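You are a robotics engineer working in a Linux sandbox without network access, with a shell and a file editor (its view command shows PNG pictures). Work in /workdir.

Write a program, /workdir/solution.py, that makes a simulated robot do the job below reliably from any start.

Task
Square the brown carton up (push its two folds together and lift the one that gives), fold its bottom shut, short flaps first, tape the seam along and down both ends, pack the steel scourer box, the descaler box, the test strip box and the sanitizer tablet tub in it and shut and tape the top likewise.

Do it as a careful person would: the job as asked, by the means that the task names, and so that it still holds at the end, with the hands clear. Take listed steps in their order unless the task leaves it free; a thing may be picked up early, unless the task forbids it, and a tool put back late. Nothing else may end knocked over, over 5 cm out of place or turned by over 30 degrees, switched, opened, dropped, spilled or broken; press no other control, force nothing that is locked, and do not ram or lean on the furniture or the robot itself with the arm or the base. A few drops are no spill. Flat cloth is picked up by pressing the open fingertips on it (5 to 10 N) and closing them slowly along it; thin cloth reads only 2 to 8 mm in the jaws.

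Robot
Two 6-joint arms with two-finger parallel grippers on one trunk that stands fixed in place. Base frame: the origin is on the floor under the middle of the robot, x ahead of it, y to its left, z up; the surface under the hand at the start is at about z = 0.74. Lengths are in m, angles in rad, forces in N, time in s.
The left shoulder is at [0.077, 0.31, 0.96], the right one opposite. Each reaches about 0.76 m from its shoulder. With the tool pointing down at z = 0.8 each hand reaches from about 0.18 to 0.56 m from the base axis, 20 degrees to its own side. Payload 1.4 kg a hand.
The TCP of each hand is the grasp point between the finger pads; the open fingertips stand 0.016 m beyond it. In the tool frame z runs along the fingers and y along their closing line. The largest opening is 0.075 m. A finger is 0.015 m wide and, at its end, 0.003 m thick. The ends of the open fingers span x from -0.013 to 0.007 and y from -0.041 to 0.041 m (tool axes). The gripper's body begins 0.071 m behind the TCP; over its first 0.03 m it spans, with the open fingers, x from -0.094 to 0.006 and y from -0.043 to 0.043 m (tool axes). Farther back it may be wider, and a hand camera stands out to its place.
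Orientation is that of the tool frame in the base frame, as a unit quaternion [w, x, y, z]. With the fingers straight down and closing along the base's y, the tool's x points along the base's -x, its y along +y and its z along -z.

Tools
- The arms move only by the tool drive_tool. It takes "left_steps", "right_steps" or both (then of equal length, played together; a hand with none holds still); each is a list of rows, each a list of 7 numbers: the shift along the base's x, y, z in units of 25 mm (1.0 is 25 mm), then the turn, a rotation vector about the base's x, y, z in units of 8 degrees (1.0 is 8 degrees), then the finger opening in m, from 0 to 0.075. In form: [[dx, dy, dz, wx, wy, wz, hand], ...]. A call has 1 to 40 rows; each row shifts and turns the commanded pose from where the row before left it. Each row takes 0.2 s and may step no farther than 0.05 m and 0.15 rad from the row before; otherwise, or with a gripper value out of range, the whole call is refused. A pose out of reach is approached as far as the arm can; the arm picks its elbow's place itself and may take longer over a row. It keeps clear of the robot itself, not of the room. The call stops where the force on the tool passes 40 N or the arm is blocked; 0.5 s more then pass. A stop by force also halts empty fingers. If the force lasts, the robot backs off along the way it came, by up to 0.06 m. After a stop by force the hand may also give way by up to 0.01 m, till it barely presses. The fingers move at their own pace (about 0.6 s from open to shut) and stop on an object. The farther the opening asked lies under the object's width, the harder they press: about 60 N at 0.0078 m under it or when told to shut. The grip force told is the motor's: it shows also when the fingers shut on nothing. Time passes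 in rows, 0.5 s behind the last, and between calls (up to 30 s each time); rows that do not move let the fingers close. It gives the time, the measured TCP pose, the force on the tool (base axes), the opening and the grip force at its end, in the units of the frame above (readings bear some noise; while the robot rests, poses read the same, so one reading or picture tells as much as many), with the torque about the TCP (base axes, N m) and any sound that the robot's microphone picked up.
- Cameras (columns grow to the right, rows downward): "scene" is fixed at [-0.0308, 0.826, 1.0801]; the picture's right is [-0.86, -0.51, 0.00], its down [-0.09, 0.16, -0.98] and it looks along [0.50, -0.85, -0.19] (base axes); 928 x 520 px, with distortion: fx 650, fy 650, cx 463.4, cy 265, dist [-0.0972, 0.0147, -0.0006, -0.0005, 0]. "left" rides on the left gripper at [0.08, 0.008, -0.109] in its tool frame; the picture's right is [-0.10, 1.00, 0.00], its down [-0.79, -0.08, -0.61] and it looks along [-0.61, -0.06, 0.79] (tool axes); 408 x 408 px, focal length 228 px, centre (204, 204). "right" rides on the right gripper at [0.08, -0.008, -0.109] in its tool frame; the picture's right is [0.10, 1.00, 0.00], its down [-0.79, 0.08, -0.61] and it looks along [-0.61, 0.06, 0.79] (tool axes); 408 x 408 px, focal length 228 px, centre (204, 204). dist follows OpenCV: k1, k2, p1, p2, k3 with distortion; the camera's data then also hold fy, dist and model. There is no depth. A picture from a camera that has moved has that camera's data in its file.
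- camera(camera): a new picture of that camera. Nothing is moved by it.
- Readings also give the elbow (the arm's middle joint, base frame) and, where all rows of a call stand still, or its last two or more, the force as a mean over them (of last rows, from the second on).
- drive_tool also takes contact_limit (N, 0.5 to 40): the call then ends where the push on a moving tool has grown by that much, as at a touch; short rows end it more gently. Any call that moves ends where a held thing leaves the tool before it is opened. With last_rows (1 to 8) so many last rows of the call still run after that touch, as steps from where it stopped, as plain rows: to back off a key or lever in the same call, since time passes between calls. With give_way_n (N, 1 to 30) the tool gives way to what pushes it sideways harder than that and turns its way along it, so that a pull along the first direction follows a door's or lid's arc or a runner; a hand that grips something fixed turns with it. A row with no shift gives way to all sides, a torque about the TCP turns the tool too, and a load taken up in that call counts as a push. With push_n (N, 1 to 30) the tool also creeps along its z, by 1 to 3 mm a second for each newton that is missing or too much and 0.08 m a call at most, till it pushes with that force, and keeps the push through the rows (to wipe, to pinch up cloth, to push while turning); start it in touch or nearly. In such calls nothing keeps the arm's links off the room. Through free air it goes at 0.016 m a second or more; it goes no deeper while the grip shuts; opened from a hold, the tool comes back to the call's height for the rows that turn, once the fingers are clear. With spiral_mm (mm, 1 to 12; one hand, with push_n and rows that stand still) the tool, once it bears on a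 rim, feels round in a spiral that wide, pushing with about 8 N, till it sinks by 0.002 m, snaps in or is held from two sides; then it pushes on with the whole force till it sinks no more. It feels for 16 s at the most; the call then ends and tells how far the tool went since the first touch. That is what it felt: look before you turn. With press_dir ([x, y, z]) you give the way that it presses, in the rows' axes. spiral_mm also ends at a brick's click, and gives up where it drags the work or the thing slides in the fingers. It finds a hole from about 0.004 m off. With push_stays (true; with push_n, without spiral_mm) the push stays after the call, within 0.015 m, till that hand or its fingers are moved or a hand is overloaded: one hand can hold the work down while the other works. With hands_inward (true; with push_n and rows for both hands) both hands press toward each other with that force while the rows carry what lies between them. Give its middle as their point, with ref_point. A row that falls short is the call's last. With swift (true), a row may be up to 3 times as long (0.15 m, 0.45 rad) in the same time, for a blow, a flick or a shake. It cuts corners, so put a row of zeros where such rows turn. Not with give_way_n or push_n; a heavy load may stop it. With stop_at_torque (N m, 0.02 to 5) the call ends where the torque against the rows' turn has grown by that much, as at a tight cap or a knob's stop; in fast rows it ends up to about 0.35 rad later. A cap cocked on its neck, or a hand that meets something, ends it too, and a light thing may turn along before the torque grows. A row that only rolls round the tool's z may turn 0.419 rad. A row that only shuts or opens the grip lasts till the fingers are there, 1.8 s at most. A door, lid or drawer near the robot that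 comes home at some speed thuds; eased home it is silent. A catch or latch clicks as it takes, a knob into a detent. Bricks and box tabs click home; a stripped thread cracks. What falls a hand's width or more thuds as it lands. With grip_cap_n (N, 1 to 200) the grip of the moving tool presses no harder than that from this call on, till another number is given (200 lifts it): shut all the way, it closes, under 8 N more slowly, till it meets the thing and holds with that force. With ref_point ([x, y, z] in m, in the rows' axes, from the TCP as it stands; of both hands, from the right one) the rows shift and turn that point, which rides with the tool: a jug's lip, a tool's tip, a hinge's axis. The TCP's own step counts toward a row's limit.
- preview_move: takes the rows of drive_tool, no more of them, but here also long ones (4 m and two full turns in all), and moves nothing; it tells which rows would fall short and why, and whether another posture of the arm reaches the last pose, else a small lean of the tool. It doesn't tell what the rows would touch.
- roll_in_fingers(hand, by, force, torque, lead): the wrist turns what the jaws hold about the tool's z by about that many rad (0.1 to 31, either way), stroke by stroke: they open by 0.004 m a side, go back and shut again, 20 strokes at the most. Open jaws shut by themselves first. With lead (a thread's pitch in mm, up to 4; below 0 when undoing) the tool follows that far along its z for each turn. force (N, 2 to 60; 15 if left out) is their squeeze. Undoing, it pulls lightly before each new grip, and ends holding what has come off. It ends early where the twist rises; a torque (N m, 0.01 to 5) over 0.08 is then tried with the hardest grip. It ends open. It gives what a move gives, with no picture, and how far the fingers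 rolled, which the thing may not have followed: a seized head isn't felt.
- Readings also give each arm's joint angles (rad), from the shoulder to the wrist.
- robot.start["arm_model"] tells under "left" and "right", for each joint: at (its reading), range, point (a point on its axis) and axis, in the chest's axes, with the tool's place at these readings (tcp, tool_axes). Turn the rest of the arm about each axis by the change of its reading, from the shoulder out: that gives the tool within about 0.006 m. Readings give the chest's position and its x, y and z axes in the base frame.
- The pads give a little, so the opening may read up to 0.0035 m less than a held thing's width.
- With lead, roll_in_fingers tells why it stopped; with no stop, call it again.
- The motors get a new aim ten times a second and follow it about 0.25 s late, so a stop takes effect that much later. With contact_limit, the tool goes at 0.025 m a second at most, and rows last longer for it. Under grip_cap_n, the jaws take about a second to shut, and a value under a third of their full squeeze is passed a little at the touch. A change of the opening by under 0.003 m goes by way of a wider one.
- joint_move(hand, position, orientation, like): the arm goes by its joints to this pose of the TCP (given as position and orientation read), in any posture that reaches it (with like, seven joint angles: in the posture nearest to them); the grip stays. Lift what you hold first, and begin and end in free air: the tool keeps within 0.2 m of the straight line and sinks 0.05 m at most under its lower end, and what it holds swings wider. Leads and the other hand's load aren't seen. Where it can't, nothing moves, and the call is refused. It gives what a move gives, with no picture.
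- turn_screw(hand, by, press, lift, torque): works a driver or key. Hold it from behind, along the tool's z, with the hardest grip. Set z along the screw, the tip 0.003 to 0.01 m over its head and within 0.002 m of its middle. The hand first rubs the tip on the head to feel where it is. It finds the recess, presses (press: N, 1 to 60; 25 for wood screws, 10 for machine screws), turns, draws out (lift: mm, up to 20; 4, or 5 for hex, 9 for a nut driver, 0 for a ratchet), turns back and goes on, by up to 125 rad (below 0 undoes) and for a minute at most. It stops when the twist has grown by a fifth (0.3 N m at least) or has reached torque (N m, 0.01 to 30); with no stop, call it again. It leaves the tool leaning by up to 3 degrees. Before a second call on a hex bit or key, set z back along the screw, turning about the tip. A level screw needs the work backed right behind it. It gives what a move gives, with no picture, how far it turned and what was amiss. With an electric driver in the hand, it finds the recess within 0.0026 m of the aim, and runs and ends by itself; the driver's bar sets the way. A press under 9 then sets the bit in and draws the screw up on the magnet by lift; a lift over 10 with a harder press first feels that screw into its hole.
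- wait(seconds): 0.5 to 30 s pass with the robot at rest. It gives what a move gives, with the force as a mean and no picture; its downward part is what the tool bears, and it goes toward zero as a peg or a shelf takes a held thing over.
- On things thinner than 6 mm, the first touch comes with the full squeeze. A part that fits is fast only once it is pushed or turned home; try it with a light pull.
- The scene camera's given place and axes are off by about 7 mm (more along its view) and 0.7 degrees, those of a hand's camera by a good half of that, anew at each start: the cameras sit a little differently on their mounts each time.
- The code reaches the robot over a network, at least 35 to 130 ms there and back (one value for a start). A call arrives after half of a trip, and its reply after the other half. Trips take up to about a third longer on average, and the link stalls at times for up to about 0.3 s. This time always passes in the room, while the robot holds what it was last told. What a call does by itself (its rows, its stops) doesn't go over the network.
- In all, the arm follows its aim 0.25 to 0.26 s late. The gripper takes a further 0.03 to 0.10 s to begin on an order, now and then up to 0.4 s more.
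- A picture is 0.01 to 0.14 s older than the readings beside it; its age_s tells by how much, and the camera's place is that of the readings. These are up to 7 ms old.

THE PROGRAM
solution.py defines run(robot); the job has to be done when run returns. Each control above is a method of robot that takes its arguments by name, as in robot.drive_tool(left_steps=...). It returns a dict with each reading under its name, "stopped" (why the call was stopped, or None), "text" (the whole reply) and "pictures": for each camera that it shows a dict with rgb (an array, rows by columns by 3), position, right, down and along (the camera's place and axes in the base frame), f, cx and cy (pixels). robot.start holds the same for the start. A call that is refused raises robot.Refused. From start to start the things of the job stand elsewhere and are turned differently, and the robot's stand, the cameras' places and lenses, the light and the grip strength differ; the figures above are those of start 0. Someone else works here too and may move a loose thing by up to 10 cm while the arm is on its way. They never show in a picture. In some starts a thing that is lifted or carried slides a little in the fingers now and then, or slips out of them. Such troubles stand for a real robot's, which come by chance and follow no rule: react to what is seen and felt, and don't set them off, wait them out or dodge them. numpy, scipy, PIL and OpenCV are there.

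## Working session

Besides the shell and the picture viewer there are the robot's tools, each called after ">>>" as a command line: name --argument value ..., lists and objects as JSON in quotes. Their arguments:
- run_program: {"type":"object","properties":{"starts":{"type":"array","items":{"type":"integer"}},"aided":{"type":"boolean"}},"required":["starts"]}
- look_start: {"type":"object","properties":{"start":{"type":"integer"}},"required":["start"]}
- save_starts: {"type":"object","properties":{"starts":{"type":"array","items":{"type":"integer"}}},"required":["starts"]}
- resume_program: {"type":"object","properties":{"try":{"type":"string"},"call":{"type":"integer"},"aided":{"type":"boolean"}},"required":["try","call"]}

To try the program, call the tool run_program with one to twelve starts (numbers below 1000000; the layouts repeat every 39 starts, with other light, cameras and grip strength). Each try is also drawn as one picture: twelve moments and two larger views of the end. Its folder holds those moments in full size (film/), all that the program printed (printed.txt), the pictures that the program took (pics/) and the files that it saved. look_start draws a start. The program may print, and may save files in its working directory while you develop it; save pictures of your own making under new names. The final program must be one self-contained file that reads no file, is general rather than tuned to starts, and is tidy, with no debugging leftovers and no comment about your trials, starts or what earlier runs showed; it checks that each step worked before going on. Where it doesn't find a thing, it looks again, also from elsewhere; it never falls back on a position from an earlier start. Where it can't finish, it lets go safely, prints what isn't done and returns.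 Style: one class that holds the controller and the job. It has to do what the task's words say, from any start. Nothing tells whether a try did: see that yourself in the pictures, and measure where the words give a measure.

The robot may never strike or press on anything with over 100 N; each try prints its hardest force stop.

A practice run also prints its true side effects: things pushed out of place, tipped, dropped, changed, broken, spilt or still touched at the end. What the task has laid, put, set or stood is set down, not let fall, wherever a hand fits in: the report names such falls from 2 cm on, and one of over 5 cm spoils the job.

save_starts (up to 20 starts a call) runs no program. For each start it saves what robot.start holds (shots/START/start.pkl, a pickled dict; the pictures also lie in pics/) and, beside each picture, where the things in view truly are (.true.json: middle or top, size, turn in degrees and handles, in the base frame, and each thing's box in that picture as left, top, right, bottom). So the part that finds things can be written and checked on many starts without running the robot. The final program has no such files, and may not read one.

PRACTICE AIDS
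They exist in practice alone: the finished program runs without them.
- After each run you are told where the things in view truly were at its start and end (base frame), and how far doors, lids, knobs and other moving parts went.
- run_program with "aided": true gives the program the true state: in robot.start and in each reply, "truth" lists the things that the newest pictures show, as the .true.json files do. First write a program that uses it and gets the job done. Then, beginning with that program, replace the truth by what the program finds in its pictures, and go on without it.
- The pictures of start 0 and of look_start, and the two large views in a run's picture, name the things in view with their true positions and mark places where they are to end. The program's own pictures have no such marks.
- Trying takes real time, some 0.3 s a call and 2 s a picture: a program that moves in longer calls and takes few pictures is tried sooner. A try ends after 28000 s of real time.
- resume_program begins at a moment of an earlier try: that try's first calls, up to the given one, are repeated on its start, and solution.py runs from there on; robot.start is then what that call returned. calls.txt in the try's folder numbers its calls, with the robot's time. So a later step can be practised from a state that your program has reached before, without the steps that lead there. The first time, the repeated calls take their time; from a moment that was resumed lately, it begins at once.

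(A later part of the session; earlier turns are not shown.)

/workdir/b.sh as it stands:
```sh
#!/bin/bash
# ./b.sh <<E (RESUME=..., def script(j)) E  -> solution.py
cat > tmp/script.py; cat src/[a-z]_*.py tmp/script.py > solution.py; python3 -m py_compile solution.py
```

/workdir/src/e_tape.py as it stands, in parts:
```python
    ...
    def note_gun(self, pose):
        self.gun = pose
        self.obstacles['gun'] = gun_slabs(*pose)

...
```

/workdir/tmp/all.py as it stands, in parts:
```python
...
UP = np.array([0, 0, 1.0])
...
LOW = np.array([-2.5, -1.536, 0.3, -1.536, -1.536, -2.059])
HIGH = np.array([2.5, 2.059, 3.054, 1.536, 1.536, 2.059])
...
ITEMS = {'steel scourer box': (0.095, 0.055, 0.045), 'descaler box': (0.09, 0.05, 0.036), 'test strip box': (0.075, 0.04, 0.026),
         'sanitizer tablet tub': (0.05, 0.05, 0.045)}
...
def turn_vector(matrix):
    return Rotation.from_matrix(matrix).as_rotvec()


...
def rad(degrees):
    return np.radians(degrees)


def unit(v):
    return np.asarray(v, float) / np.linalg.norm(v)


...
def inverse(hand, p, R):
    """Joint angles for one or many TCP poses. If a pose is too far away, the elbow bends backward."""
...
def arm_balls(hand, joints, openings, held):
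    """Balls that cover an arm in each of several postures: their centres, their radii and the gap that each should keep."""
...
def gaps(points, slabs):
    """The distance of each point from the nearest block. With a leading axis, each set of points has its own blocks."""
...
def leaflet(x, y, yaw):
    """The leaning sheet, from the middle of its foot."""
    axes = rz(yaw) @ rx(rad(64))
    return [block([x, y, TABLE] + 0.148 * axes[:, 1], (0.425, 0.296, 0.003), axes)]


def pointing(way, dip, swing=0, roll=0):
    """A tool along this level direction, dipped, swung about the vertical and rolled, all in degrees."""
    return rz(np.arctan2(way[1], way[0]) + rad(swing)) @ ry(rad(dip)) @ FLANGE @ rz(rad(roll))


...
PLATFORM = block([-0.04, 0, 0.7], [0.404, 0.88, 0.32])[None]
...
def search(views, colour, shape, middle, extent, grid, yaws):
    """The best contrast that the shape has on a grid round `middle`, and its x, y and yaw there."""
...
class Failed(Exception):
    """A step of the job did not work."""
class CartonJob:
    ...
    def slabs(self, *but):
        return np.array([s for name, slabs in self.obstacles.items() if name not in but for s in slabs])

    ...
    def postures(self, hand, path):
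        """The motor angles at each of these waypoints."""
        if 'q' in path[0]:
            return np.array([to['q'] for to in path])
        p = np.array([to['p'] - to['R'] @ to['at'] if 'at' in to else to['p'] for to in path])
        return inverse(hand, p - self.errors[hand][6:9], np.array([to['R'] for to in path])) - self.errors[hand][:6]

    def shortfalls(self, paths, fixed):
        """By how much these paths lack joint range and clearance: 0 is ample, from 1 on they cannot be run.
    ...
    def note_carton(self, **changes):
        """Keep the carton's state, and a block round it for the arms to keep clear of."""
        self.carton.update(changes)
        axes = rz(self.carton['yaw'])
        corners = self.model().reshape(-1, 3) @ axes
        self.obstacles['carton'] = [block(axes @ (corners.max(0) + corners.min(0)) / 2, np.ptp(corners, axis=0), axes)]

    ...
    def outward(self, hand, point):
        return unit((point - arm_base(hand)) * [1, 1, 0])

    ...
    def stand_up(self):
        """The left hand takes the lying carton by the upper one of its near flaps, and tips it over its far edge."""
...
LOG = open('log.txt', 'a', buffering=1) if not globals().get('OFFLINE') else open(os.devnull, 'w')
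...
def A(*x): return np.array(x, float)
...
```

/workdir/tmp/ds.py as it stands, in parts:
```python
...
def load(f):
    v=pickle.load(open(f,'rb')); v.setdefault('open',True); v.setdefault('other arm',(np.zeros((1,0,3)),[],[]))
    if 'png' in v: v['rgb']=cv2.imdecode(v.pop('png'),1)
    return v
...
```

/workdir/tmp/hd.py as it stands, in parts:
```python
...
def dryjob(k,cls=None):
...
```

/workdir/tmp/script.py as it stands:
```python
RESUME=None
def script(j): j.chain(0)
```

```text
truly, at the end (base frame, m): brown carton middle [0.297, -0.064, 0.742], turned -67.0 degrees; steel scourer box middle [0.25, 0.099, 0.762], turned -67.0 degrees; brown carton inside top [0.251, -0.083, 0.828], turned -67.0 degrees; descaler box middle [0.481, 0.042, 0.758], turned -20.0 degrees; test strip box middle [0.348, 0.121, 0.753], turned 46.0 degrees; sanitizer tablet tub middle [0.632, 0.037, 0.762], turned -92.0 degrees; brown carton right bottom flap middle [0.288, -0.289, 0.745], turned to -0.1 degrees (shut 90.0, open 0.0); brown carton back bottom flap middle [0.271, -0.259, 0.752], turned to 0.1 degrees (shut 90.0, open 0.0); brown carton left top flap middle [0.371, 0.005, 0.749], turned to 0.1 degrees (shut 90.0, open 0.0); brown carton right wall middle [0.376, -0.253, 0.745], turned to 2.0 degrees (shut 90.0, open 0.0); brown carton front top flap middle [0.388, -0.025, 0.742], turned to 0.0 degrees (shut 90.0, open 0.0); brown carton back wall middle [0.362, -0.22, 0.752], turned to 178.0 degrees (shut 90.0, open 0.0); brown carton left wall middle [0.283, -0.031, 0.749], turned to 2.0 degrees (shut 90.0, open 0.0); red tape gun middle [0.379, -0.584, 0.769], turned 41.0 degrees; brown carton right top flap middle [0.464, -0.216, 0.745], turned to -0.0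 degrees (shut 90.0, open 0.0); brown carton left bottom flap middle [0.196, -0.068, 0.748], turned to 0.3 degrees (shut 90.0, open 0.0)
truly, parts that move: brown carton left wall turns from 90 (shut) to 0 (open) degrees: 2 at the start, 2 to 80.1 on the way, 2 at the end; brown carton left bottom flap turns from 90 (shut) to 0 (open) degrees: 0 at the start, 0 to 1.1 on the way, 0.3 at the end; brown carton front bottom flap turns from 90 (shut) to 0 (open) degrees: 0 at the start, 0 to 0 on the way, 0 at the end; brown carton left top flap turns from 90 (shut) to 0 (open) degrees: 0 at the start, 0 to 0.1 on the way, 0.1 at the end; brown carton front top flap turns from 90 (shut) to 0 (open) degrees: 0 at the start, 0 to 0.1 on the way, 0 at the end; brown carton back wall turns from 90 (shut) to 0 (open) degrees: 178 at the start, 99.9 to 178 on the way, 178 at the end; brown carton back bottom flap turns from 90 (shut) to 0 (open) degrees: 0 at the start, 0 to 0.1 on the way, 0.1 at the end; brown carton right wall turns from 90 (shut) to 0 (open) degrees: 2 at the start, 2 to 80.1 on the way, 2 at the end
108 square_up Trouble: the fold does not give.
157 square_up Trouble: the fold does not give.
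215 square_up Trouble: the fold does not give.
END 224 squaring the carton up Failed('the carton does not stay square')

start 37: the program ran to its end; ended at 271 s after 138 calls; force stops 0; side effects: none; picture: runs/064_start37/film.png
truly, at the start (base frame, m): brown carton middle [0.407, -0.02, 0.742], turned -66.0 degrees; steel scourer box middle [0.335, 0.198, 0.762], turned 70.0 degrees; brown carton inside top [0.362, -0.04, 0.828], turned -66.0 degrees; descaler box middle [0.487, 0.2, 0.758], turned -79.0 degrees; test strip box middle [0.415, 0.21, 0.753], turned -94.0 degrees; sanitizer tablet tub middle [0.576, 0.108, 0.762], turned 119.0 degrees; brown carton front bottom flap middle [0.317, -0.06, 0.742], turned to 0.0 degrees (shut 90.0, open 0.0); brown carton left bottom flap middle [0.306, -0.026, 0.749], turned to 0.0 degrees (shut 90.0, open 0.0); brown carton back bottom flap middle [0.385, -0.215, 0.752], turned to 0.0 degrees (shut 90.0, open 0.0); brown carton left wall middle [0.393, 0.012, 0.749], turned to 2.0 degrees (shut 90.0, open 0.0); brown carton right bottom flap middle [0.403, -0.246, 0.745], turned to -0.0 degrees (shut 90.0, open 0.0); brown carton back wall middle [0.476, -0.175, 0.752], turned to 178.0 degrees (shut 90.0, open 0.0); brown carton right wall middle [0.49, -0.208, 0.745], turned to 2.0 degrees (shut 90.0, open 0.0); brown carton left top flap middle [0.48, 0.05, 0.749], turned to 0.0 degrees (shut 90.0, open 0.0); brown carton front top flap middle [0.498, 0.02, 0.742], turned to 0.0 degrees (shut 90.0, open 0.0); brown carton back top flap middle [0.566, -0.136, 0.752], turned to 0.0 degrees (shut 90.0, open 0.0)
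truly, at the end (base frame, m): brown carton middle [0.378, -0.011, 0.881], turned -44.0 degrees; steel scourer box middle [0.335, 0.198, 0.762], turned 70.0 degrees; sanitizer tablet tub middle [0.576, 0.108, 0.762], turned 119.0 degrees; brown carton left bottom flap middle [0.377, 0.083, 0.976], turned to -1.2 degrees (shut 90.0, open 0.0); brown carton front bottom flap middle [0.378, -0.01, 0.98], turned to 1.4 degrees (shut 90.0, open 0.0); brown carton left wall middle [0.377, 0.082, 0.881], turned to 47.9 degrees (shut 90.0, open 0.0); brown carton right bottom flap middle [0.551, -0.088, 0.976], turned to -0.9 degrees (shut 90.0, open 0.0); brown carton back bottom flap middle [0.554, 0.01, 0.98], turned to -8.8 degrees (shut 90.0, open 0.0); brown carton right wall middle [0.551, -0.087, 0.881], turned to 47.9 degrees (shut 90.0, open 0.0); brown carton back wall middle [0.55, 0.005, 0.881], turned to 132.1 degrees (shut 90.0, open 0.0); brown carton front top flap middle [0.378, -0.011, 0.783], turned to 0.1 degrees (shut 90.0, open 0.0); brown carton right top flap middle [0.551, -0.087, 0.787], turned to 0.8 degrees (shut 90.0, open 0.0); brown carton back top flap middle [0.55, 0.006, 0.783], turned to -0.9 degrees (shut 90.0, open 0.0)
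truly, parts that move: brown carton front bottom flap turns from 90 (shut) to 0 (open) degrees: 0 at the start, 0 to 3 on the way, 1.4 at the end; brown carton left bottom flap turns from 90 (shut) to 0 (open) degrees: 0 at the start, -2.1 to 1.4 on the way, -1.2 at the end; brown carton back bottom flap turns from 90 (shut) to 0 (open) degrees: 0 at the start, -18.4 to 0 on the way, -8.8 at the end; brown carton left wall turns from 90 (shut) to 0 (open) degrees: 2 at the start, 2 to 129 on the way, 47.9 at the end; brown carton right bottom flap turns from 90 (shut) to 0 (open) degrees: -0 at the start, -5.6 to -0 on the way, -0.9 at the end; brown carton back wall turns from 90 (shut) to 0 (open) degrees: 178 at the start, 51 to 178 on the way, 132.1 at the end; brown carton right wall turns from 90 (shut) to 0 (open) degrees: 2 at the start, 2 to 129 on the way, 47.9 at the end; brown carton left top flap turns from 90 (shut) to 0 (open) degrees: 0 at the start, -2 to 0 on the way, -1.3 at the end
75 stand_up Trouble: a move was stopped (out of reach).
88 stand_up Trouble: a move was stopped (out of reach).
109 fold_short_flaps Trouble: there is no room for the arms.
END 138 folding its bottom shut Failed('the carton cannot be made out')
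```

```bash
cd /workdir
for s in 13 19 32; do echo "--$s"; awk '/== 2/,0' runs/064_start$s/log.txt | cut -c1-150 | head -17; done
```

```text
--13
== 2 squaring the carton up
   42 plan plan_squaring 0.00503 -0.03 -0.601 5.11 -32.8 -2.35 19.5 -35.9 -0.163 6.03 -0.653 9.11 | 0.04 0.6s 
   44 square_up 1 2 l [-3, 0, 1] r [-1, 0, 0]
   54 found [-4, 5, -1] [0, 6, 2] h [13, 11]
   55 square_up 6 8 l [2, -2, 4] r [0, 2, -4]
   56 square_up 8 11 l [0, 0, 2] r [0, -3, -6]
   56 span [2]
   57 square_up 11 14 l [-5, 4, -10] r [-2, 0, -3]
  >> 58 stopped in row 11 (left hand): the force on the tool passed its limit at 40 N (the readings are from after the stop); the commanded pose is no
   60 FAILED square_up a move was stopped (stopped in row 11 (left hand): the force on the tool passed its limit at 40 N (the readings are from after 
   69 carton True 223 0.75 0.5s at [413, -294] [-70, -90, 12] [0, 0, -1, 1] moved [37, -27] 4
   69    true: err [-1, 2] [0, -1] z 0 {'left wall': 13}
   69 plan plan_squaring 0.000218 -0.03 -0.124 15.3 -32.9 -2.14 21 -36 -1.69 14.9 -2.35 16.9 | 0.05 0.6s 
   71 square_up 1 2 l [1, 0, 1] r [-2, -1, -1]
   80 found [-2, 6, -1] [-2, 7, -5] h [13, -7]
   81 square_up 6 8 l [1, -2, 4] r [-1, 3, -1]
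   82 square_up 8 11 l [1, -2, 2] r [-13, 21, 1]
--19
== 2 squaring the carton up
   38 plan plan_squaring -0.024 -0.03 5.69 20.8 -27 -2.14 21 -36 -0.216 6.52 -0.865 11.1 | 0.45 0.6s 
   40 square_up 1 2 l [-2, 2, 3] r [1, 0, 0]
   50 found [-4, 6, 2] [-1, 2, 2] h [13, 10]
   51 square_up 6 8 l [1, -2, 4] r [-2, 2, -8]
   52 square_up 8 11 l [1, -1, 3] r [-3, -4, -7]
   52 span [1]
   53 square_up 11 14 l [-5, 4, -8] r [0, -2, -4]
  >> 54 stopped in row 10 (left hand): the force on the tool passed its limit at 40 N (the readings are from after the stop); the commanded pose is no
   56 FAILED square_up a move was stopped (stopped in row 10 (left hand): the force on the tool passed its limit at 40 N (the readings are from after 
   65 carton True 269 0.85 0.6s at [435, -170] [-69, -90, 13] [0, 0, -1, 0] moved [-7, -17] 1
   65    true: err [2, -3] [0, -1] z 0 {'left wall': 14}
   65 plan plan_squaring -0.00576 -0.03 2.08 16.6 -27 -2.14 21 -36 -0.637 9.49 -1.22 13.2 | 0.16 0.8s 
  >> 67 stopped in row 7 (left hand): the force on the tool passed its limit at 40 N (the readings are from after the stop); the commanded pose is now
   69 FAILED square_up a move was stopped (stopped in row 7 (left hand): the force on the tool passed its limit at 40 N (the readings are from after t
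   78 carton True 272 0.89 0.5s at [437, -174] [-69, -90, 13] [0, 0, -1, 0] moved [2, -4] 0
   78    true: err [3, -3] [0, -1] z 0 {'left wall': 14}
--32
== 2 squaring the carton up
   39 plan plan_squaring 0.0204 -0.03 -2.32 -8.49 -29.5 -2.29 16.6 -35.7 -0.111 5.74 -0.444 7.98 | 0.19 1.1s 
   41 square_up 1 2 l [-2, 0, 3] r [0, -1, 0]
   51 found [-5, 5, 1] [2, 1, 4] h [13, 11]
   52 square_up 3 8 l [-2, -2, 5] r [-6, 2, -11]
   53 square_up 8 11 l [-4, -1, 4] r [-6, -4, -7]
   53 span [2]
   54 square_up 11 14 l [-4, 2, -6] r [-8, -5, -4]
   55 square_up 14 18 l [-9, 26, -13] r [-1, -5, -2]
   56 square_up 18 22 l [5, 1, 0] r [1, -15, -18]
   58 square_up 22 None l [3, 2, -1] r [-2, 1, -5]
   63 carton True 220 0.76 0.5s at [363, -191] [-67, -90, 20] [0, 0, -1, -1] moved [-9, 38] 0
   63    true: err [1, 5] [-1, -2] z 0 {'left wall': 22}
   63 plan plan_squaring 0.00535 -0.03 -9.13 -6.45 -28.3 -3.33 9.34 -35.7 0 5 0 5 | 0.16 1.1s 
   65 square_up 1 2 l [10, -14, 17] r [1, 0, -1]
   71 found [9, -9, 14] [-2, 5, -8] h [13, -15]
   80 found [9, -9, 13] [1, 3, -7] h [11, -14]
```

```bash
cd /workdir && for s in 8 37 5 25 29; do echo "--$s"; grep -B3 -A11 '== 3' runs/064_start$s/log.txt | cut -c1-250 | grep -v "^CK\|^==" | head -11; done
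```

```text
--8
   88 carton True 246 0.78 0.6s at [389, -266] [-86, -90, 91] [0, 0, 1, 0] moved [-4, -18] 4
   88    true: err [5, 0] [0, -2] z 0 {'left wall': 92}
   88 plan stand_up -0.0405 50.1 10.6 | 0.09 0.1s 
  >> 89  left hand out of reach, approached as far as the arm can: row 27 (row 27: the arm would meet the other arm; short by 0.016 m and 0.07 rad)
   91 FAILED stand_up a move was stopped (out of reach) [('stand_up', 1110), ('approach', 1686), ('approach', 706), ('travel', 722), ('move', 1746), ('move', 519), ('play', 574)]
   99 carton True 248 0.79 0.4s at [388, -266] [-86, -90, 92] [0, -1, 1, -2] moved [-1, 1] 0
   99    true: err [4, 1] [0, 0] z 0 {'left wall': 92}
   99 plan stand_up -0.0406 50 10.7 | 0.09 0.1s 
  >> 100  left hand out of reach, approached as far as the arm can: row 25 (row 25: the arm would meet the other arm; short by 0.009 m and 0.035 rad)
   102 FAILED stand_up a move was stopped (out of reach) [('stand_up', 1110), ('approach', 1686), ('approach', 706), ('travel', 722), ('move', 1746), ('move', 519), ('play', 574)]
   110 carton True 249 0.81 0.3s at [386, -266] [-86, -90, 92] [0, 0, 0, -2] moved [-2, 0] 0
--37
   61 carton True 259 0.77 0.5s at [446, -119] [-65, -90, 80] [0, 2, 0, -2] moved [1, -18] 2
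   61    true: err [2, -2] [0, 0] z 0 {'left wall': 80}
   61 plan stand_up -0.0417 51.2 8 | 0.10 0.1s 
   63 stand_up 1 2 l [0, -1, 0]
   65 stand_up 2 9 l [19, -6, 39]
   66 stand_up 9 10 l [19, -7, 43]
   68 stand_up 10 None l [3, -3, -1]
   72 carton True 230 0.93 0.3s at [323, -226] [-84, -90, 69] [0, 3, 2, -1] moved [-67, -26] -10
   72    true: err [3, -2] [0, -1] z -59 {'left wall': 70}
   72 plan stand_up -0.0485 49.3 17.2 | 0.67 0.5s l things [1, 13] 0.7; l platform [1, 15] 0.4
  >> 73  left hand out of reach, approached as far as the arm can: row 25 (row 25: the arm would meet the robot's body; short by 0.008 m and 0.017 rad)
--5
   63 carton True 181 0.67 0.5s at [441, -93] [-110, -90, 92] [0, 1, 2, 0] moved [-19, -22] 2
   63    true: err [1, -7] [-1, 0] z 0 {'left wall': 92}
   63 plan stand_up -0.0373 51.7 14.4 | 0.23 0.1s 
   65 stand_up 1 2 l [1, 0, 1]
   67 stand_up 2 9 l [-50, -19, 6]
   68 stand_up 9 10 l [-49, -19, 8]
   70 stand_up 10 None l [1, -4, -1]
   74 carton True 246 0.59 0.4s at [352, -135] [-116, -180, 80] [-2, 3, -7, 0] moved [-48, 65] -41
   74    true: err [-1, -4] [0, 0] z -1 {'left wall': 80}
   74 plan fold_short_flaps 25.4 16.3 13.3 77.7 12 20.4 33.2 -0.624 2.21 78.4 -1.31 7.96 | 0.02 0.5s 
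   76 fold_short_flaps 1 8 l [-3, 6, -4] r [-1, -3, -1]
--25
   60 carton True 171 0.67 0.6s at [322, -103] [-87, -90, 94] [0, -2, 0, -3] moved [-16, -18] 0
   60    true: err [-6, 4] [0, 1] z 0 {'left wall': 92}
   60 plan stand_up -0.0404 49.9 11.5 | 0.09 0.1s 
   62 stand_up 1 2 l [-1, 0, 1]
   64 stand_up 2 9 l [-98, -18, 3]
   65 stand_up 9 10 l [-98, -18, 6]
   67 stand_up 10 None l [2, -2, -3]
   71 carton False 124 0.43 0.3s at [390, -193] [-74, -180, 94] [0, 0, 0, 0] moved [0, 0] 0
   71    true: err [-107, 4] [29, 35] z -66 {'left wall': 59}
   75 carton False 122 0.41 0.3s at [390, -193] [-74, -180, 94] [0, 0, 0, 0] moved [0, 0] 0
   75    true: err [-107, 4] [29, 35] z -66 {'left wall': 59}
--29
   58 carton True 207 0.8 0.5s at [473, -234] [-118, -90, 92] [0, 0, 1, 2] moved [-28, -16] 6
   58    true: err [-1, 2] [-1, 0] z 0 {'left wall': 92}
   58 plan stand_up -0.0426 52 7.59 | 0.10 0.1s 
   60 stand_up 1 2 l [0, 1, 4]
   62 stand_up 2 9 l [-19, -26, 53]
   63 stand_up 9 10 l [17, -8, 48]
   65 stand_up 10 None l [2, -2, -1]
   69 carton False 83 0.35 0.4s at [399, -200] [-74, -180, 92] [0, 0, 0, 0] moved [0, 0] 0
   69    true: err [-176, -49] [-11, 0] z -1 {'left wall': 92}
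   73 carton True 170 0.71 0.4s at [573, -135] [-63, -180, 103] [0, -1, -11, 10] moved [174, 65] 11
   73    true: err [-2, 16] [0, 11] z -1 {'left wall': 92}
```

```bash
cd /workdir && for s in 0 2 11 16; do echo "--$s"; grep -A4 'plan stand_up' runs/064_start$s/log.txt | cut -c1-100 | sed -n 3,4p; done; ls runs/064_start5/film runs/064_start25/film | head -14; grep -n "" runs/064_start25/calls.txt | sed -n 78,100p | cut -c1-150
```

```text
--0
   64 stand_up 2 9 l [5, 0, 4]
   65 stand_up 9 10 l [5, 0, 7]
--2
   65 stand_up 2 9 l [3, 2, 0]
   66 stand_up 9 10 l [2, 3, 2]
--11
   74 stand_up 2 9 l [-2, 0, 4]
   75 stand_up 9 10 l [-2, 0, 6]
--16
   66 stand_up 2 9 l [5, 2, 5]
   67 stand_up 9 10 l [4, 1, 8]
runs/064_start25/film:
00_0s.png
01_16s.png
02_28s.png
03_47s.png
04_65s.png
05_83s.png
06_96s.png
07_117s.png
08_132s.png
09_151s.png
10_168s.png
11_179s.png
```

View /workdir/runs/064_start25/film.png

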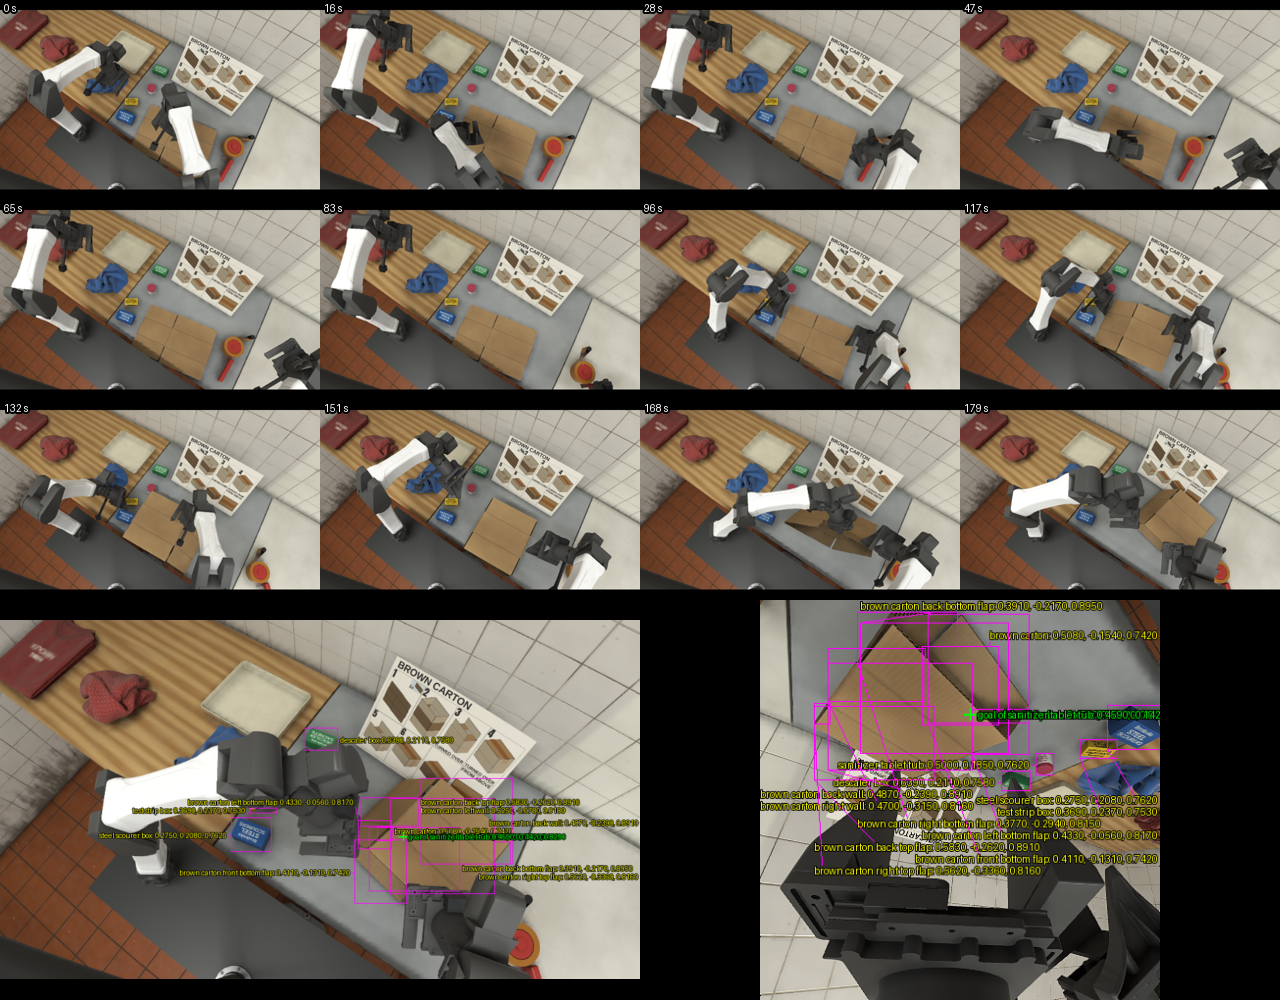

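```bash
cd /workdir && sed -n '78,82p' runs/064_start19/calls.txt | cut -c1-400; awk '/== 2/,0' runs/064_start19/log.txt | cut -c1-130 | sed -n 18,36p; awk '/== 2/,0' runs/064_start13/log.txt | cut -c1-130 | sed -n 18,30p
```

```text
78 160.0 s camera
79 166.5 s drive_tool
80 168.5 s drive_tool
81 169.6 s drive_tool
82 170.8 s drive_tool
   78 plan plan_squaring -0.00575 -0.03 2.53 20.9 -27.9 -2.14 21 -36 -0.709 9.95 -1.28 13.5 | 0.20 0.5s 
   80 square_up 1 2 l [-2, 2, 4] r [0, -2, 0]
   89 found [-5, 8, 1] [-4, 6, -5] h [13, -10]
   90 square_up 6 8 l [2, -3, 5] r [-5, 8, -1]
   91 square_up 8 11 l [1, -2, 4] r [-11, 16, -1]
   91 span [-21]
   92 square_up 0 None l [2, -1, 4] r [-7, 14, 8]
   101 found [1, 0, 1] [-2, 3, -4] h [12, -14]
   102 square_up 6 8 l [1, -1, 3] r [-2, 5, 2]
   103 square_up 8 11 l [1, -1, 3] r [-6, 8, -1]
   103 span [-10]
   104 square_up 11 14 l [-5, 5, -11] r [-10, 13, -9]
  >> 105 stopped in row 10 (left hand): the force on the tool passed its limit at 40 N (the readings are from after the stop); the
   107 FAILED square_up a move was stopped (stopped in row 10 (left hand): the force on the tool passed its limit at 40 N (the rea
  >> 113  heard: thud
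   116 carton True 237 0.83 0.5s at [433, -213] [-67, -90, 14] [0, 0, -1, 0] moved [-4, -40] 2
   116    true: err [3, -3] [0, -1] z 0 {'left wall': 15}
   116 plan plan_squaring -0.00238 -0.03 -2.14e-15 22 -33 -2.14 21 -36 -1.41 14.4 -1.9 16.3 | 0.04 0.6s 
   118 square_up 1 2 l [-1, 2, 4] r [2, -2, 1]
   82 span [-26]
   83 square_up 0 None l [1, -1, 2] r [-8, 15, 10]
   92 found [1, 0, -1] [0, 4, -3] h [12, -10]
   93 square_up 6 8 l [2, -3, 5] r [-4, 5, 3]
   94 square_up 8 11 l [1, -2, 3] r [-7, 11, 0]
   94 span [-15]
   95 square_up 0 None l [1, -1, 3] r [-4, 7, 8]
   104 found [1, -1, 1] [2, 0, -1] h [10, -11]
   105 square_up 6 8 l [1, -2, 4] r [-4, 5, 3]
   106 square_up 8 11 l [1, -1, 3] r [-9, 12, 1]
   106 span [-16]
   107 square_up 0 None l [1, 0, 3] r [-5, 7, 6]
   116 found [1, 0, 0] [-1, -1, -4] h [8, -15]
```

View /workdir/runs/064_start19/film.png

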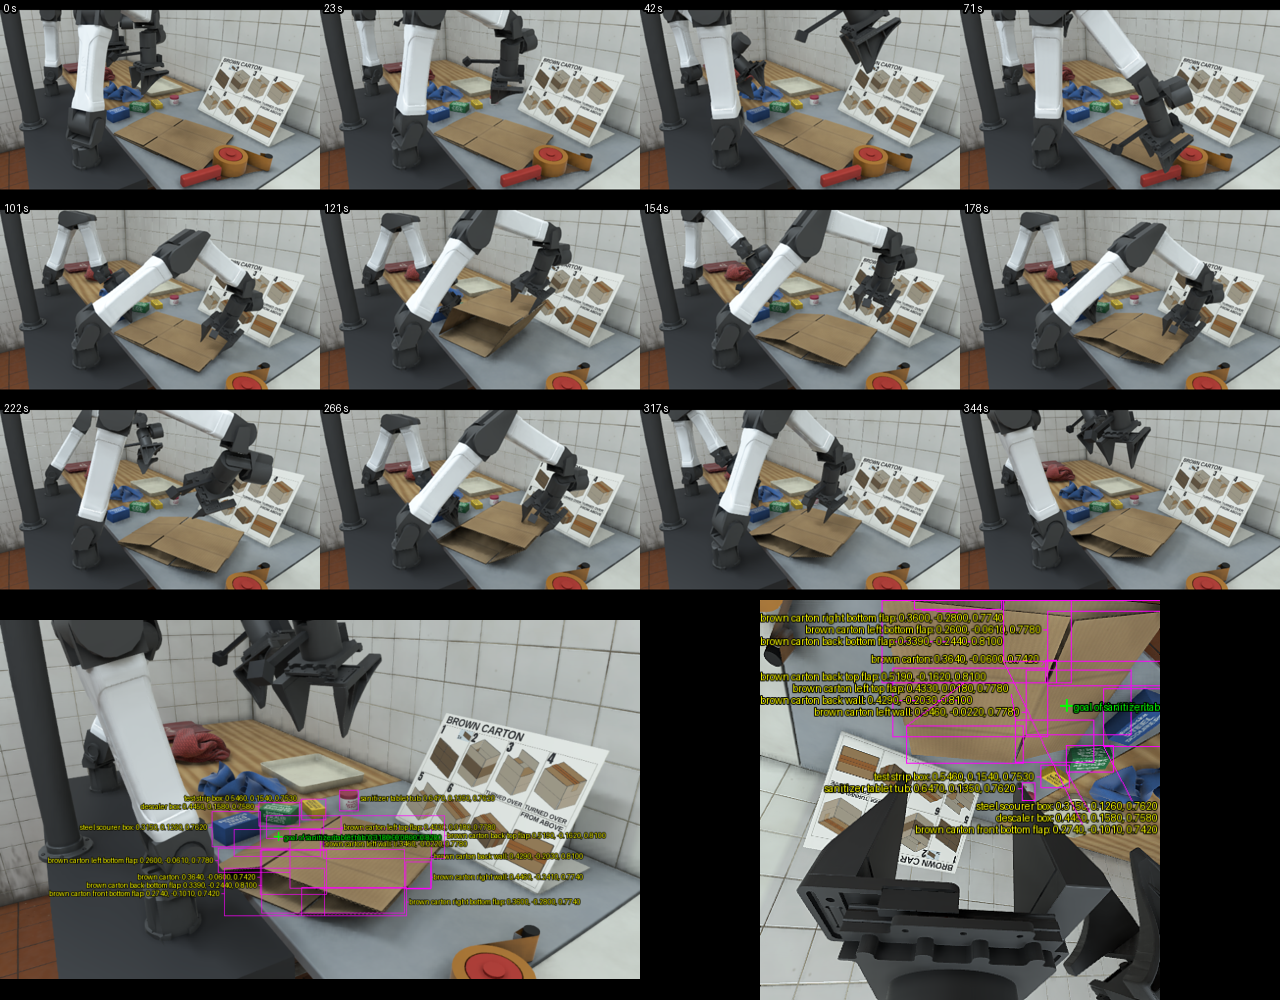

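```bash
cd /workdir && cat > tmp/t5.py <<'E'
exec(open('/workdir/tmp/hd.py').read())
class D(Dev):
    def approach(s, paths):
        s.shortfalls(paths, s.slabs('carton')); l=s.lacks['left','platform']; a=s.postures('left',paths['left'])
        print('plat %.0f'%(27-15*l.max()), 'own %.1f'%s.lacks['left','own arm'].max(), 'w %.1f'%s.worst['stand_up'][0], end=' | '); raise Failed('')
for y in (-.02,-.12,-.22):
  for yaw in (-65,-85,-105,-125):
    print(y,yaw,end=': ')
    for x in (.32,.34,.36,.38,.42,.5):
        j=dryjob(8,D); j.squared=True; j.gun_home=j.gun; j.note_carton(x=x,y=y,yaw=rad(yaw),corner=np.pi/2); j.note_gun(A(.38,-.6,.7))
        for n in ITEMS: del j.obstacles[n]
        j.obstacles['leaflet']=leaflet(.75,0,-np.pi/2)
        try: j.stand_up()
        except Failed as e: print(str(e)[:8],end=' ')
    print()
E
python3 tmp/t5.py; python3 - <<'E'
import pickle,numpy as np
L=pickle.load(open('/workdir/tmp/lay.pkl','rb'))
print([(k,int(L[k]['m'][0]*1e3),int(L[k]['m'][1]*1e3),round(L[k]['yaw'])) for k in range(39) if L[k]['m'][0]<.385])
E
```

```text
-0.02 -65: plat 26 own -1.9 w 0.1 |  plat 26 own -2.0 w 0.1 |  plat 25 own -2.2 w 0.1 |  plat 26 own -2.4 w 0.1 |  plat 27 own -3.0 w 0.1 |  plat 53 own -4.3 w 0.1 |  
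-0.02 -85: plat 32 own -0.1 w 0.6 |  plat 34 own -0.6 w 0.7 |  plat 36 own -0.7 w 0.8 |  plat 42 own -0.7 w 0.9 |  plat 51 own -1.0 w 0.8 |  plat 73 own -1.8 w 0.2 |  
-0.02 -105: there is there is there is there is there is plat 78 own -2.0 w 0.1 |  
-0.02 -125: there is there is there is plat 42 own -1.1 w 1.0 |  plat 67 own -2.3 w 0.8 |  plat 109 own -4.6 w 0.5 |  
-0.12 -65: plat 26 own -4.7 w 0.1 |  plat 26 own -4.7 w 0.1 |  plat 25 own -4.8 w 0.1 |  plat 26 own -4.9 w 0.1 |  plat 27 own -5.2 w 0.1 |  plat 55 own -5.8 w 0.1 |  
-0.12 -85: plat 26 own -3.2 w 0.1 |  plat 25 own -3.5 w 0.1 |  plat 26 own -3.6 w 0.1 |  plat 26 own -3.5 w 0.1 |  plat 29 own -3.5 w 0.1 |  plat 57 own -4.1 w 0.1 |  
-0.12 -105: plat 33 own -0.9 w 0.8 |  plat 38 own -1.0 w 0.7 |  plat 42 own -1.2 w 0.6 |  plat 48 own -1.4 w 0.5 |  plat 51 own -1.7 w 0.2 |  plat 75 own -3.2 w 0.1 |  
-0.12 -125: plat 49 own -1.0 w 0.7 |  plat 53 own -1.3 w 0.5 |  plat 56 own -1.7 w 0.3 |  plat 55 own -2.0 w 0.2 |  plat 76 own -3.0 w 0.1 |  plat 127 own -5.0 w 0.1 |  
-0.22 -65: plat 26 own -5.8 w 0.1 |  plat 26 own -5.8 w 0.1 |  plat 25 own -5.8 w 0.1 |  plat 26 own -5.9 w 0.1 |  plat 27 own -5.9 w 0.1 |  plat 55 own -5.8 w 0.1 |  
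-0.22 -85: plat 26 own -5.8 w 0.1 |  plat 25 own -5.8 w 0.1 |  plat 26 own -5.8 w 0.1 |  plat 26 own -5.8 w 0.1 |  plat 27 own -5.7 w 0.1 |  plat 57 own -5.8 w 0.1 |  
-0.22 -105: plat 25 own -3.5 w 0.1 |  plat 26 own -3.5 w 0.1 |  plat 27 own -3.5 w 0.1 |  plat 31 own -3.6 w 0.1 |  plat 37 own -4.0 w 0.1 |  plat 69 own -4.9 w 0.1 |  
-0.22 -125: plat 31 own -2.5 w 0.1 |  plat 35 own -2.9 w 0.1 |  plat 39 own -3.2 w 0.1 |  plat 50 own -3.5 w 0.1 |  plat 77 own -4.3 w 0.1 |  plat 126 own -5.6 w 0.1 |  
[(1, 365, -209, -77), (2, 364, -254, -89), (3, 339, -250, -90), (4, 349, -229, -75), (13, 376, -266, -74), (14, 307, -281, -112), (17, 339, -200, -90), (22, 288, -155, -77), (23, 380, -218, -79), (24, 370, -145, -88), (25, 319, -87, -81), (28, 358, -210, -111), (30, 375, -161, -74), (31, 366, -191, -71), (32, 362, -233, -65), (35, 301, -194, -88)]
```

```bash
cd /workdir && ./b.sh <<'E'
RESUME=None
def script(j):
    rob=j.robot.r; rng=np.random.default_rng(1); out=[]
    def rows(hand, poses):
        p,R=j.command[hand]; rr=[]
        for q,Q,w in poses:
            rr.append([*((q-p)/.025).tolist(),*(turn_vector(Q@R.T)/rad(8)).tolist(),w]); p,R=q,Q
        return rr
    n=0
    while n<70:
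        hand=('left','right')[n%2]; w=float(rng.choice([0,.075]))
        p=A(rng.uniform(.13,.22),rng.uniform(-.25,.15),rng.uniform(.76,.87)); R=pointing(j.outward(hand,p+[.1,0,0]),rng.uniform(5,90),rng.uniform(-50,50),rng.uniform(-110,110))
        d=unit(A(rng.uniform(0,1),0,rng.uniform(0,1)))*.13
        ps=[p+f*d for f in np.linspace(1,0,27)]; a=inverse(hand,np.array(ps),np.array([R]*27))
        if min((a-LOW).min(),(HIGH-a).min())<.1: continue
        c,r,_=arm_balls(hand,a,[w]*27,np.zeros((0,4))); g=gaps(c,PLATFORM)-r
        if g[0].min()<.05 or g[-1].min()>-.005: continue
        n+=1
        t=rob.preview_move(**{hand+'_steps':rows(hand,[(ps[0]+.1*UP,R,w)]+[(q,R,w) for q in ps])})['text']
        if n<3: print(t,file=LOG)
        out.append((hand,w,a,g,t))
    pickle.dump(out,open('prev.pkl','wb'))
E
```

```text
(no output)
```

>>> run_program --starts '[8]' --aided true

```text
start 8: the program ran to its end; ended at 4 s after 70 calls; force stops 0; side effects: none; picture: runs/065_start8/film.png
truly, at the start (base frame, m): brown carton middle [0.39, -0.165, 0.742], turned -90.0 degrees; steel scourer box middle [0.263, 0.018, 0.762], turned 106.0 degrees; brown carton inside top [0.34, -0.165, 0.828], turned -90.0 degrees; descaler box middle [0.454, 0.034, 0.758], turned -130.0 degrees; test strip box middle [0.321, 0.119, 0.753], turned -21.0 degrees; sanitizer tablet tub middle [0.557, 0.027, 0.762], turned -147.0 degrees; brown carton front bottom flap middle [0.291, -0.165, 0.742], turned to 0.0 degrees (shut 90.0, open 0.0); brown carton left bottom flap middle [0.295, -0.13, 0.749], turned to 0.0 degrees (shut 90.0, open 0.0); brown carton back bottom flap middle [0.291, -0.335, 0.752], turned to 0.0 degrees (shut 90.0, open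 0.0); brown carton left wall middle [0.39, -0.13, 0.749], turned to 2.0 degrees (shut 90.0, open 0.0); brown carton back wall middle [0.39, -0.335, 0.752], turned to 178.0 degrees (shut 90.0, open 0.0); brown carton front top flap middle [0.489, -0.165, 0.742], turned to 0.0 degrees (shut 90.0, open 0.0); brown carton left top flap middle [0.485, -0.13, 0.749], turned to 0.0 degrees (shut 90.0, open 0.0); brown carton back top flap middle [0.489, -0.335, 0.752], turned to 0.0 degrees (shut 90.0, open 0.0); blue tea towel middle [0.382, 0.302, 0.764], its own corners [[0.32, 0.398, 0.742], [0.338, 0.267, 0.741], [0.362, 0.2, 0.742], [0.518, 0.381, 0.742]], 27% lying open; red tape gun middle [0.399, -0.54, 0.769], turned 0.0 degrees
truly, at the end (base frame, m): brown carton middle [0.39, -0.165, 0.742], turned -90.0 degrees; steel scourer box middle [0.263, 0.018, 0.762], turned 106.0 degrees; brown carton inside top [0.34, -0.165, 0.828], turned -90.0 degrees; descaler box middle [0.454, 0.034, 0.758], turned -130.0 degrees; test strip box middle [0.321, 0.119, 0.753], turned -21.0 degrees; sanitizer tablet tub middle [0.557, 0.027, 0.762], turned -147.0 degrees; brown carton front bottom flap middle [0.291, -0.165, 0.742], turned to 0.0 degrees (shut 90.0, open 0.0); brown carton left bottom flap middle [0.295, -0.13, 0.749], turned to 0.0 degrees (shut 90.0, open 0.0); brown carton back bottom flap middle [0.291, -0.335, 0.752], turned to 0.0 degrees (shut 90.0, open 0.0); brown carton left wall middle [0.39, -0.13, 0.749], turned to 2.0 degrees (shut 90.0, open 0.0); brown carton back wall middle [0.39, -0.335, 0.752], turned to 178.0 degrees (shut 90.0, open 0.0); brown carton front top flap middle [0.489, -0.165, 0.742], turned to 0.0 degrees (shut 90.0, open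 0.0); brown carton left top flap middle [0.485, -0.13, 0.749], turned to 0.0 degrees (shut 90.0, open 0.0); brown carton back top flap middle [0.489, -0.335, 0.752], turned to 0.0 degrees (shut 90.0, open 0.0); blue tea towel middle [0.382, 0.302, 0.764], its own corners [[0.32, 0.398, 0.742], [0.338, 0.267, 0.741], [0.362, 0.2, 0.742], [0.518, 0.381, 0.742]], 27% lying open; red tape gun middle [0.399, -0.54, 0.769], turned 0.0 degrees
truly, parts that move: brown carton front bottom flap turns from 90 (shut) to 0 (open) degrees: 0 at the start, 0 to 0 on the way, 0 at the end; brown carton left bottom flap turns from 90 (shut) to 0 (open) degrees: 0 at the start, 0 to 0 on the way, 0 at the end; brown carton back bottom flap turns from 90 (shut) to 0 (open) degrees: 0 at the start, 0 to 0 on the way, 0 at the end; brown carton left wall turns from 90 (shut) to 0 (open) degrees: 2 at the start, 2 to 2 on the way, 2 at the end; brown carton back wall turns from 90 (shut) to 0 (open) degrees: 178 at the start, 178 to 178 on the way, 178 at the end; brown carton front top flap turns from 90 (shut) to 0 (open) degrees: 0 at the start, 0 to 0 on the way, 0 at the end; brown carton left top flap turns from 90 (shut) to 0 (open) degrees: 0 at the start, 0 to 0 on the way, 0 at the end; brown carton back top flap turns from 90 (shut) to 0 (open) degrees: 0 at the start, 0 to 0 on the way, 0 at the end
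done 0
```

```bash
cd /workdir && head -c 900 runs/065_start8/log.txt; cat > tmp/t6.py <<'E'
exec(open('/workdir/tmp/hd.py').read())
O=pickle.load(open('runs/065_start8/prev.pkl','rb')); res=[]
for hand,w,a,g,t in O:
    m=re.search(r"row (\d+)[^\n]*?(meet [a-z' ]+)",t)
    if not m: res.append((-99,'none',t[:40])); continue
    k=int(m.group(1))-2
    res.append((int(1e3*g[max(k,0)].min()),int(g[max(k,0)].argmin()),k,int(w*1e3),m.group(2)[9:14]))
print(sorted(res,key=lambda r:r[0]))
E
python3 tmp/t6.py
```

```text
left hand would fall short: row 28 (row 28: the arm would meet the robot's body; short by 0.005 m and 0.0 rad; no clear posture reaches the last pose from here; it does with the tool turned by [0.157, 0.192, -0.07] rad about the base axes)
right hand would fall short: row 20, 21, 22, 23, 24, 25, 26, 27, 28 (row 20: the arm would meet the robot's body; short by 0.007 m and 0.0 rad; no clear posture reaches the last pose from here)
[(-99, 'none', 'left hand would fall short: row 1, 15, 1'), (-99, 'none', 'left hand would fall short: row 1, 19, 2'), (-99, 'none', 'left hand would fall short: row 1, 2, 3,'), (-15, 37, 24, 75, 'robot'), (-12, 37, 24, 0, 'robot'), (-11, 37, 16, 75, 'robot'), (-9, 37, 16, 0, 'robot'), (-8, 37, 24, 75, 'robot'), (-8, 15, 16, 75, 'robot'), (-7, 14, 26, 75, 'robot'), (-6, 12, 13, 75, 'robot'), (-6, 13, 22, 75, 'robot'), (-5, 37, 21, 0, 'robot'), (-5, 37, 20, 75, 'robot'), (-5, 7, 15, 75, 'robot'), (-4, 16, 20, 75, 'robot'), (-4, 16, 19, 75, 'robot'), (-3, 0, 18, 75, 'robot'), (-3, 37, 24, 0, 'robot'), (-2, 15, 21, 75, 'robot'), (-2, 5, 14, 75, 'robot'), (-1, 15, 15, 75, 'robot'), (-1, 11, 24, 0, 'robot'), (-1, 37, 12, 0, 'robot'), (0, 13, 15, 75, 'robot'), (0, 18, 23, 75, 'robot'), (0, 11, 13, 75, 'robot'), (0, 2, 16, 75, 'robot'), (0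, 2, 22, 75, 'robot'), (0, 11, 21, 0, 'robot'), (1, 18, 22, 75, 'robot'), (1, 0, 11, 75, 'robot'), (3, 1, 21, 75, 'robot'), (5, 11, 21, 0, 'robot'), (7, 1, 18, 0, 'robot'), (9, 30, 14, 0, 'robot'), (9, 11, 15, 0, 'robot'), (10, 28, 21, 0, 'robot'), (11, 22, 15, 0, 'robot'), (17, 25, 15, 0, 'robot'), (18, 10, 15, 0, 'robot'), (23, 22, 19, 0, 'robot'), (24, 11, 7, 0, 'robot'), (26, 15, 8, 0, 'robot'), (50, 37, 0, 75, 'other'), (50, 37, -1, 75, 'other'), (51, 1, -1, 0, 'other'), (56, 5, -1, 0, 'other'), (59, 37, -1, 75, 'other'), (59, 21, -1, 75, 'other'), (62, 4, -1, 75, 'other'), (64, 12, 0, 0, 'other'), (66, 3, 0, 0, 'other'), (70, 4, 0, 75, 'other'), (72, 24, -1, 0, 'other'), (77, 2, 1, 0, 'robot'), (78, 5, -1, 75, 'other'), (80, 13, -1, 75, 'other'), (81, 15, 0, 75, 'other'), (82, 10, -1, 75, 'other'), (86, 37, -1, 75, 'other'), (86, 37, -1, 0, 'other'), (86, 12, -1, 75, 'other'), (90, 2, -1, 0, 'other'), (90, 0, -1, 0, 'other'), (91, 37, -1, 0, 'other'), (92, 11, -1, 75, 'other'), (101, 24, -1, 0, 'other'), (105, 10, -1, 75, 'other'), (106, 2, -1, 75, 'other')]
```

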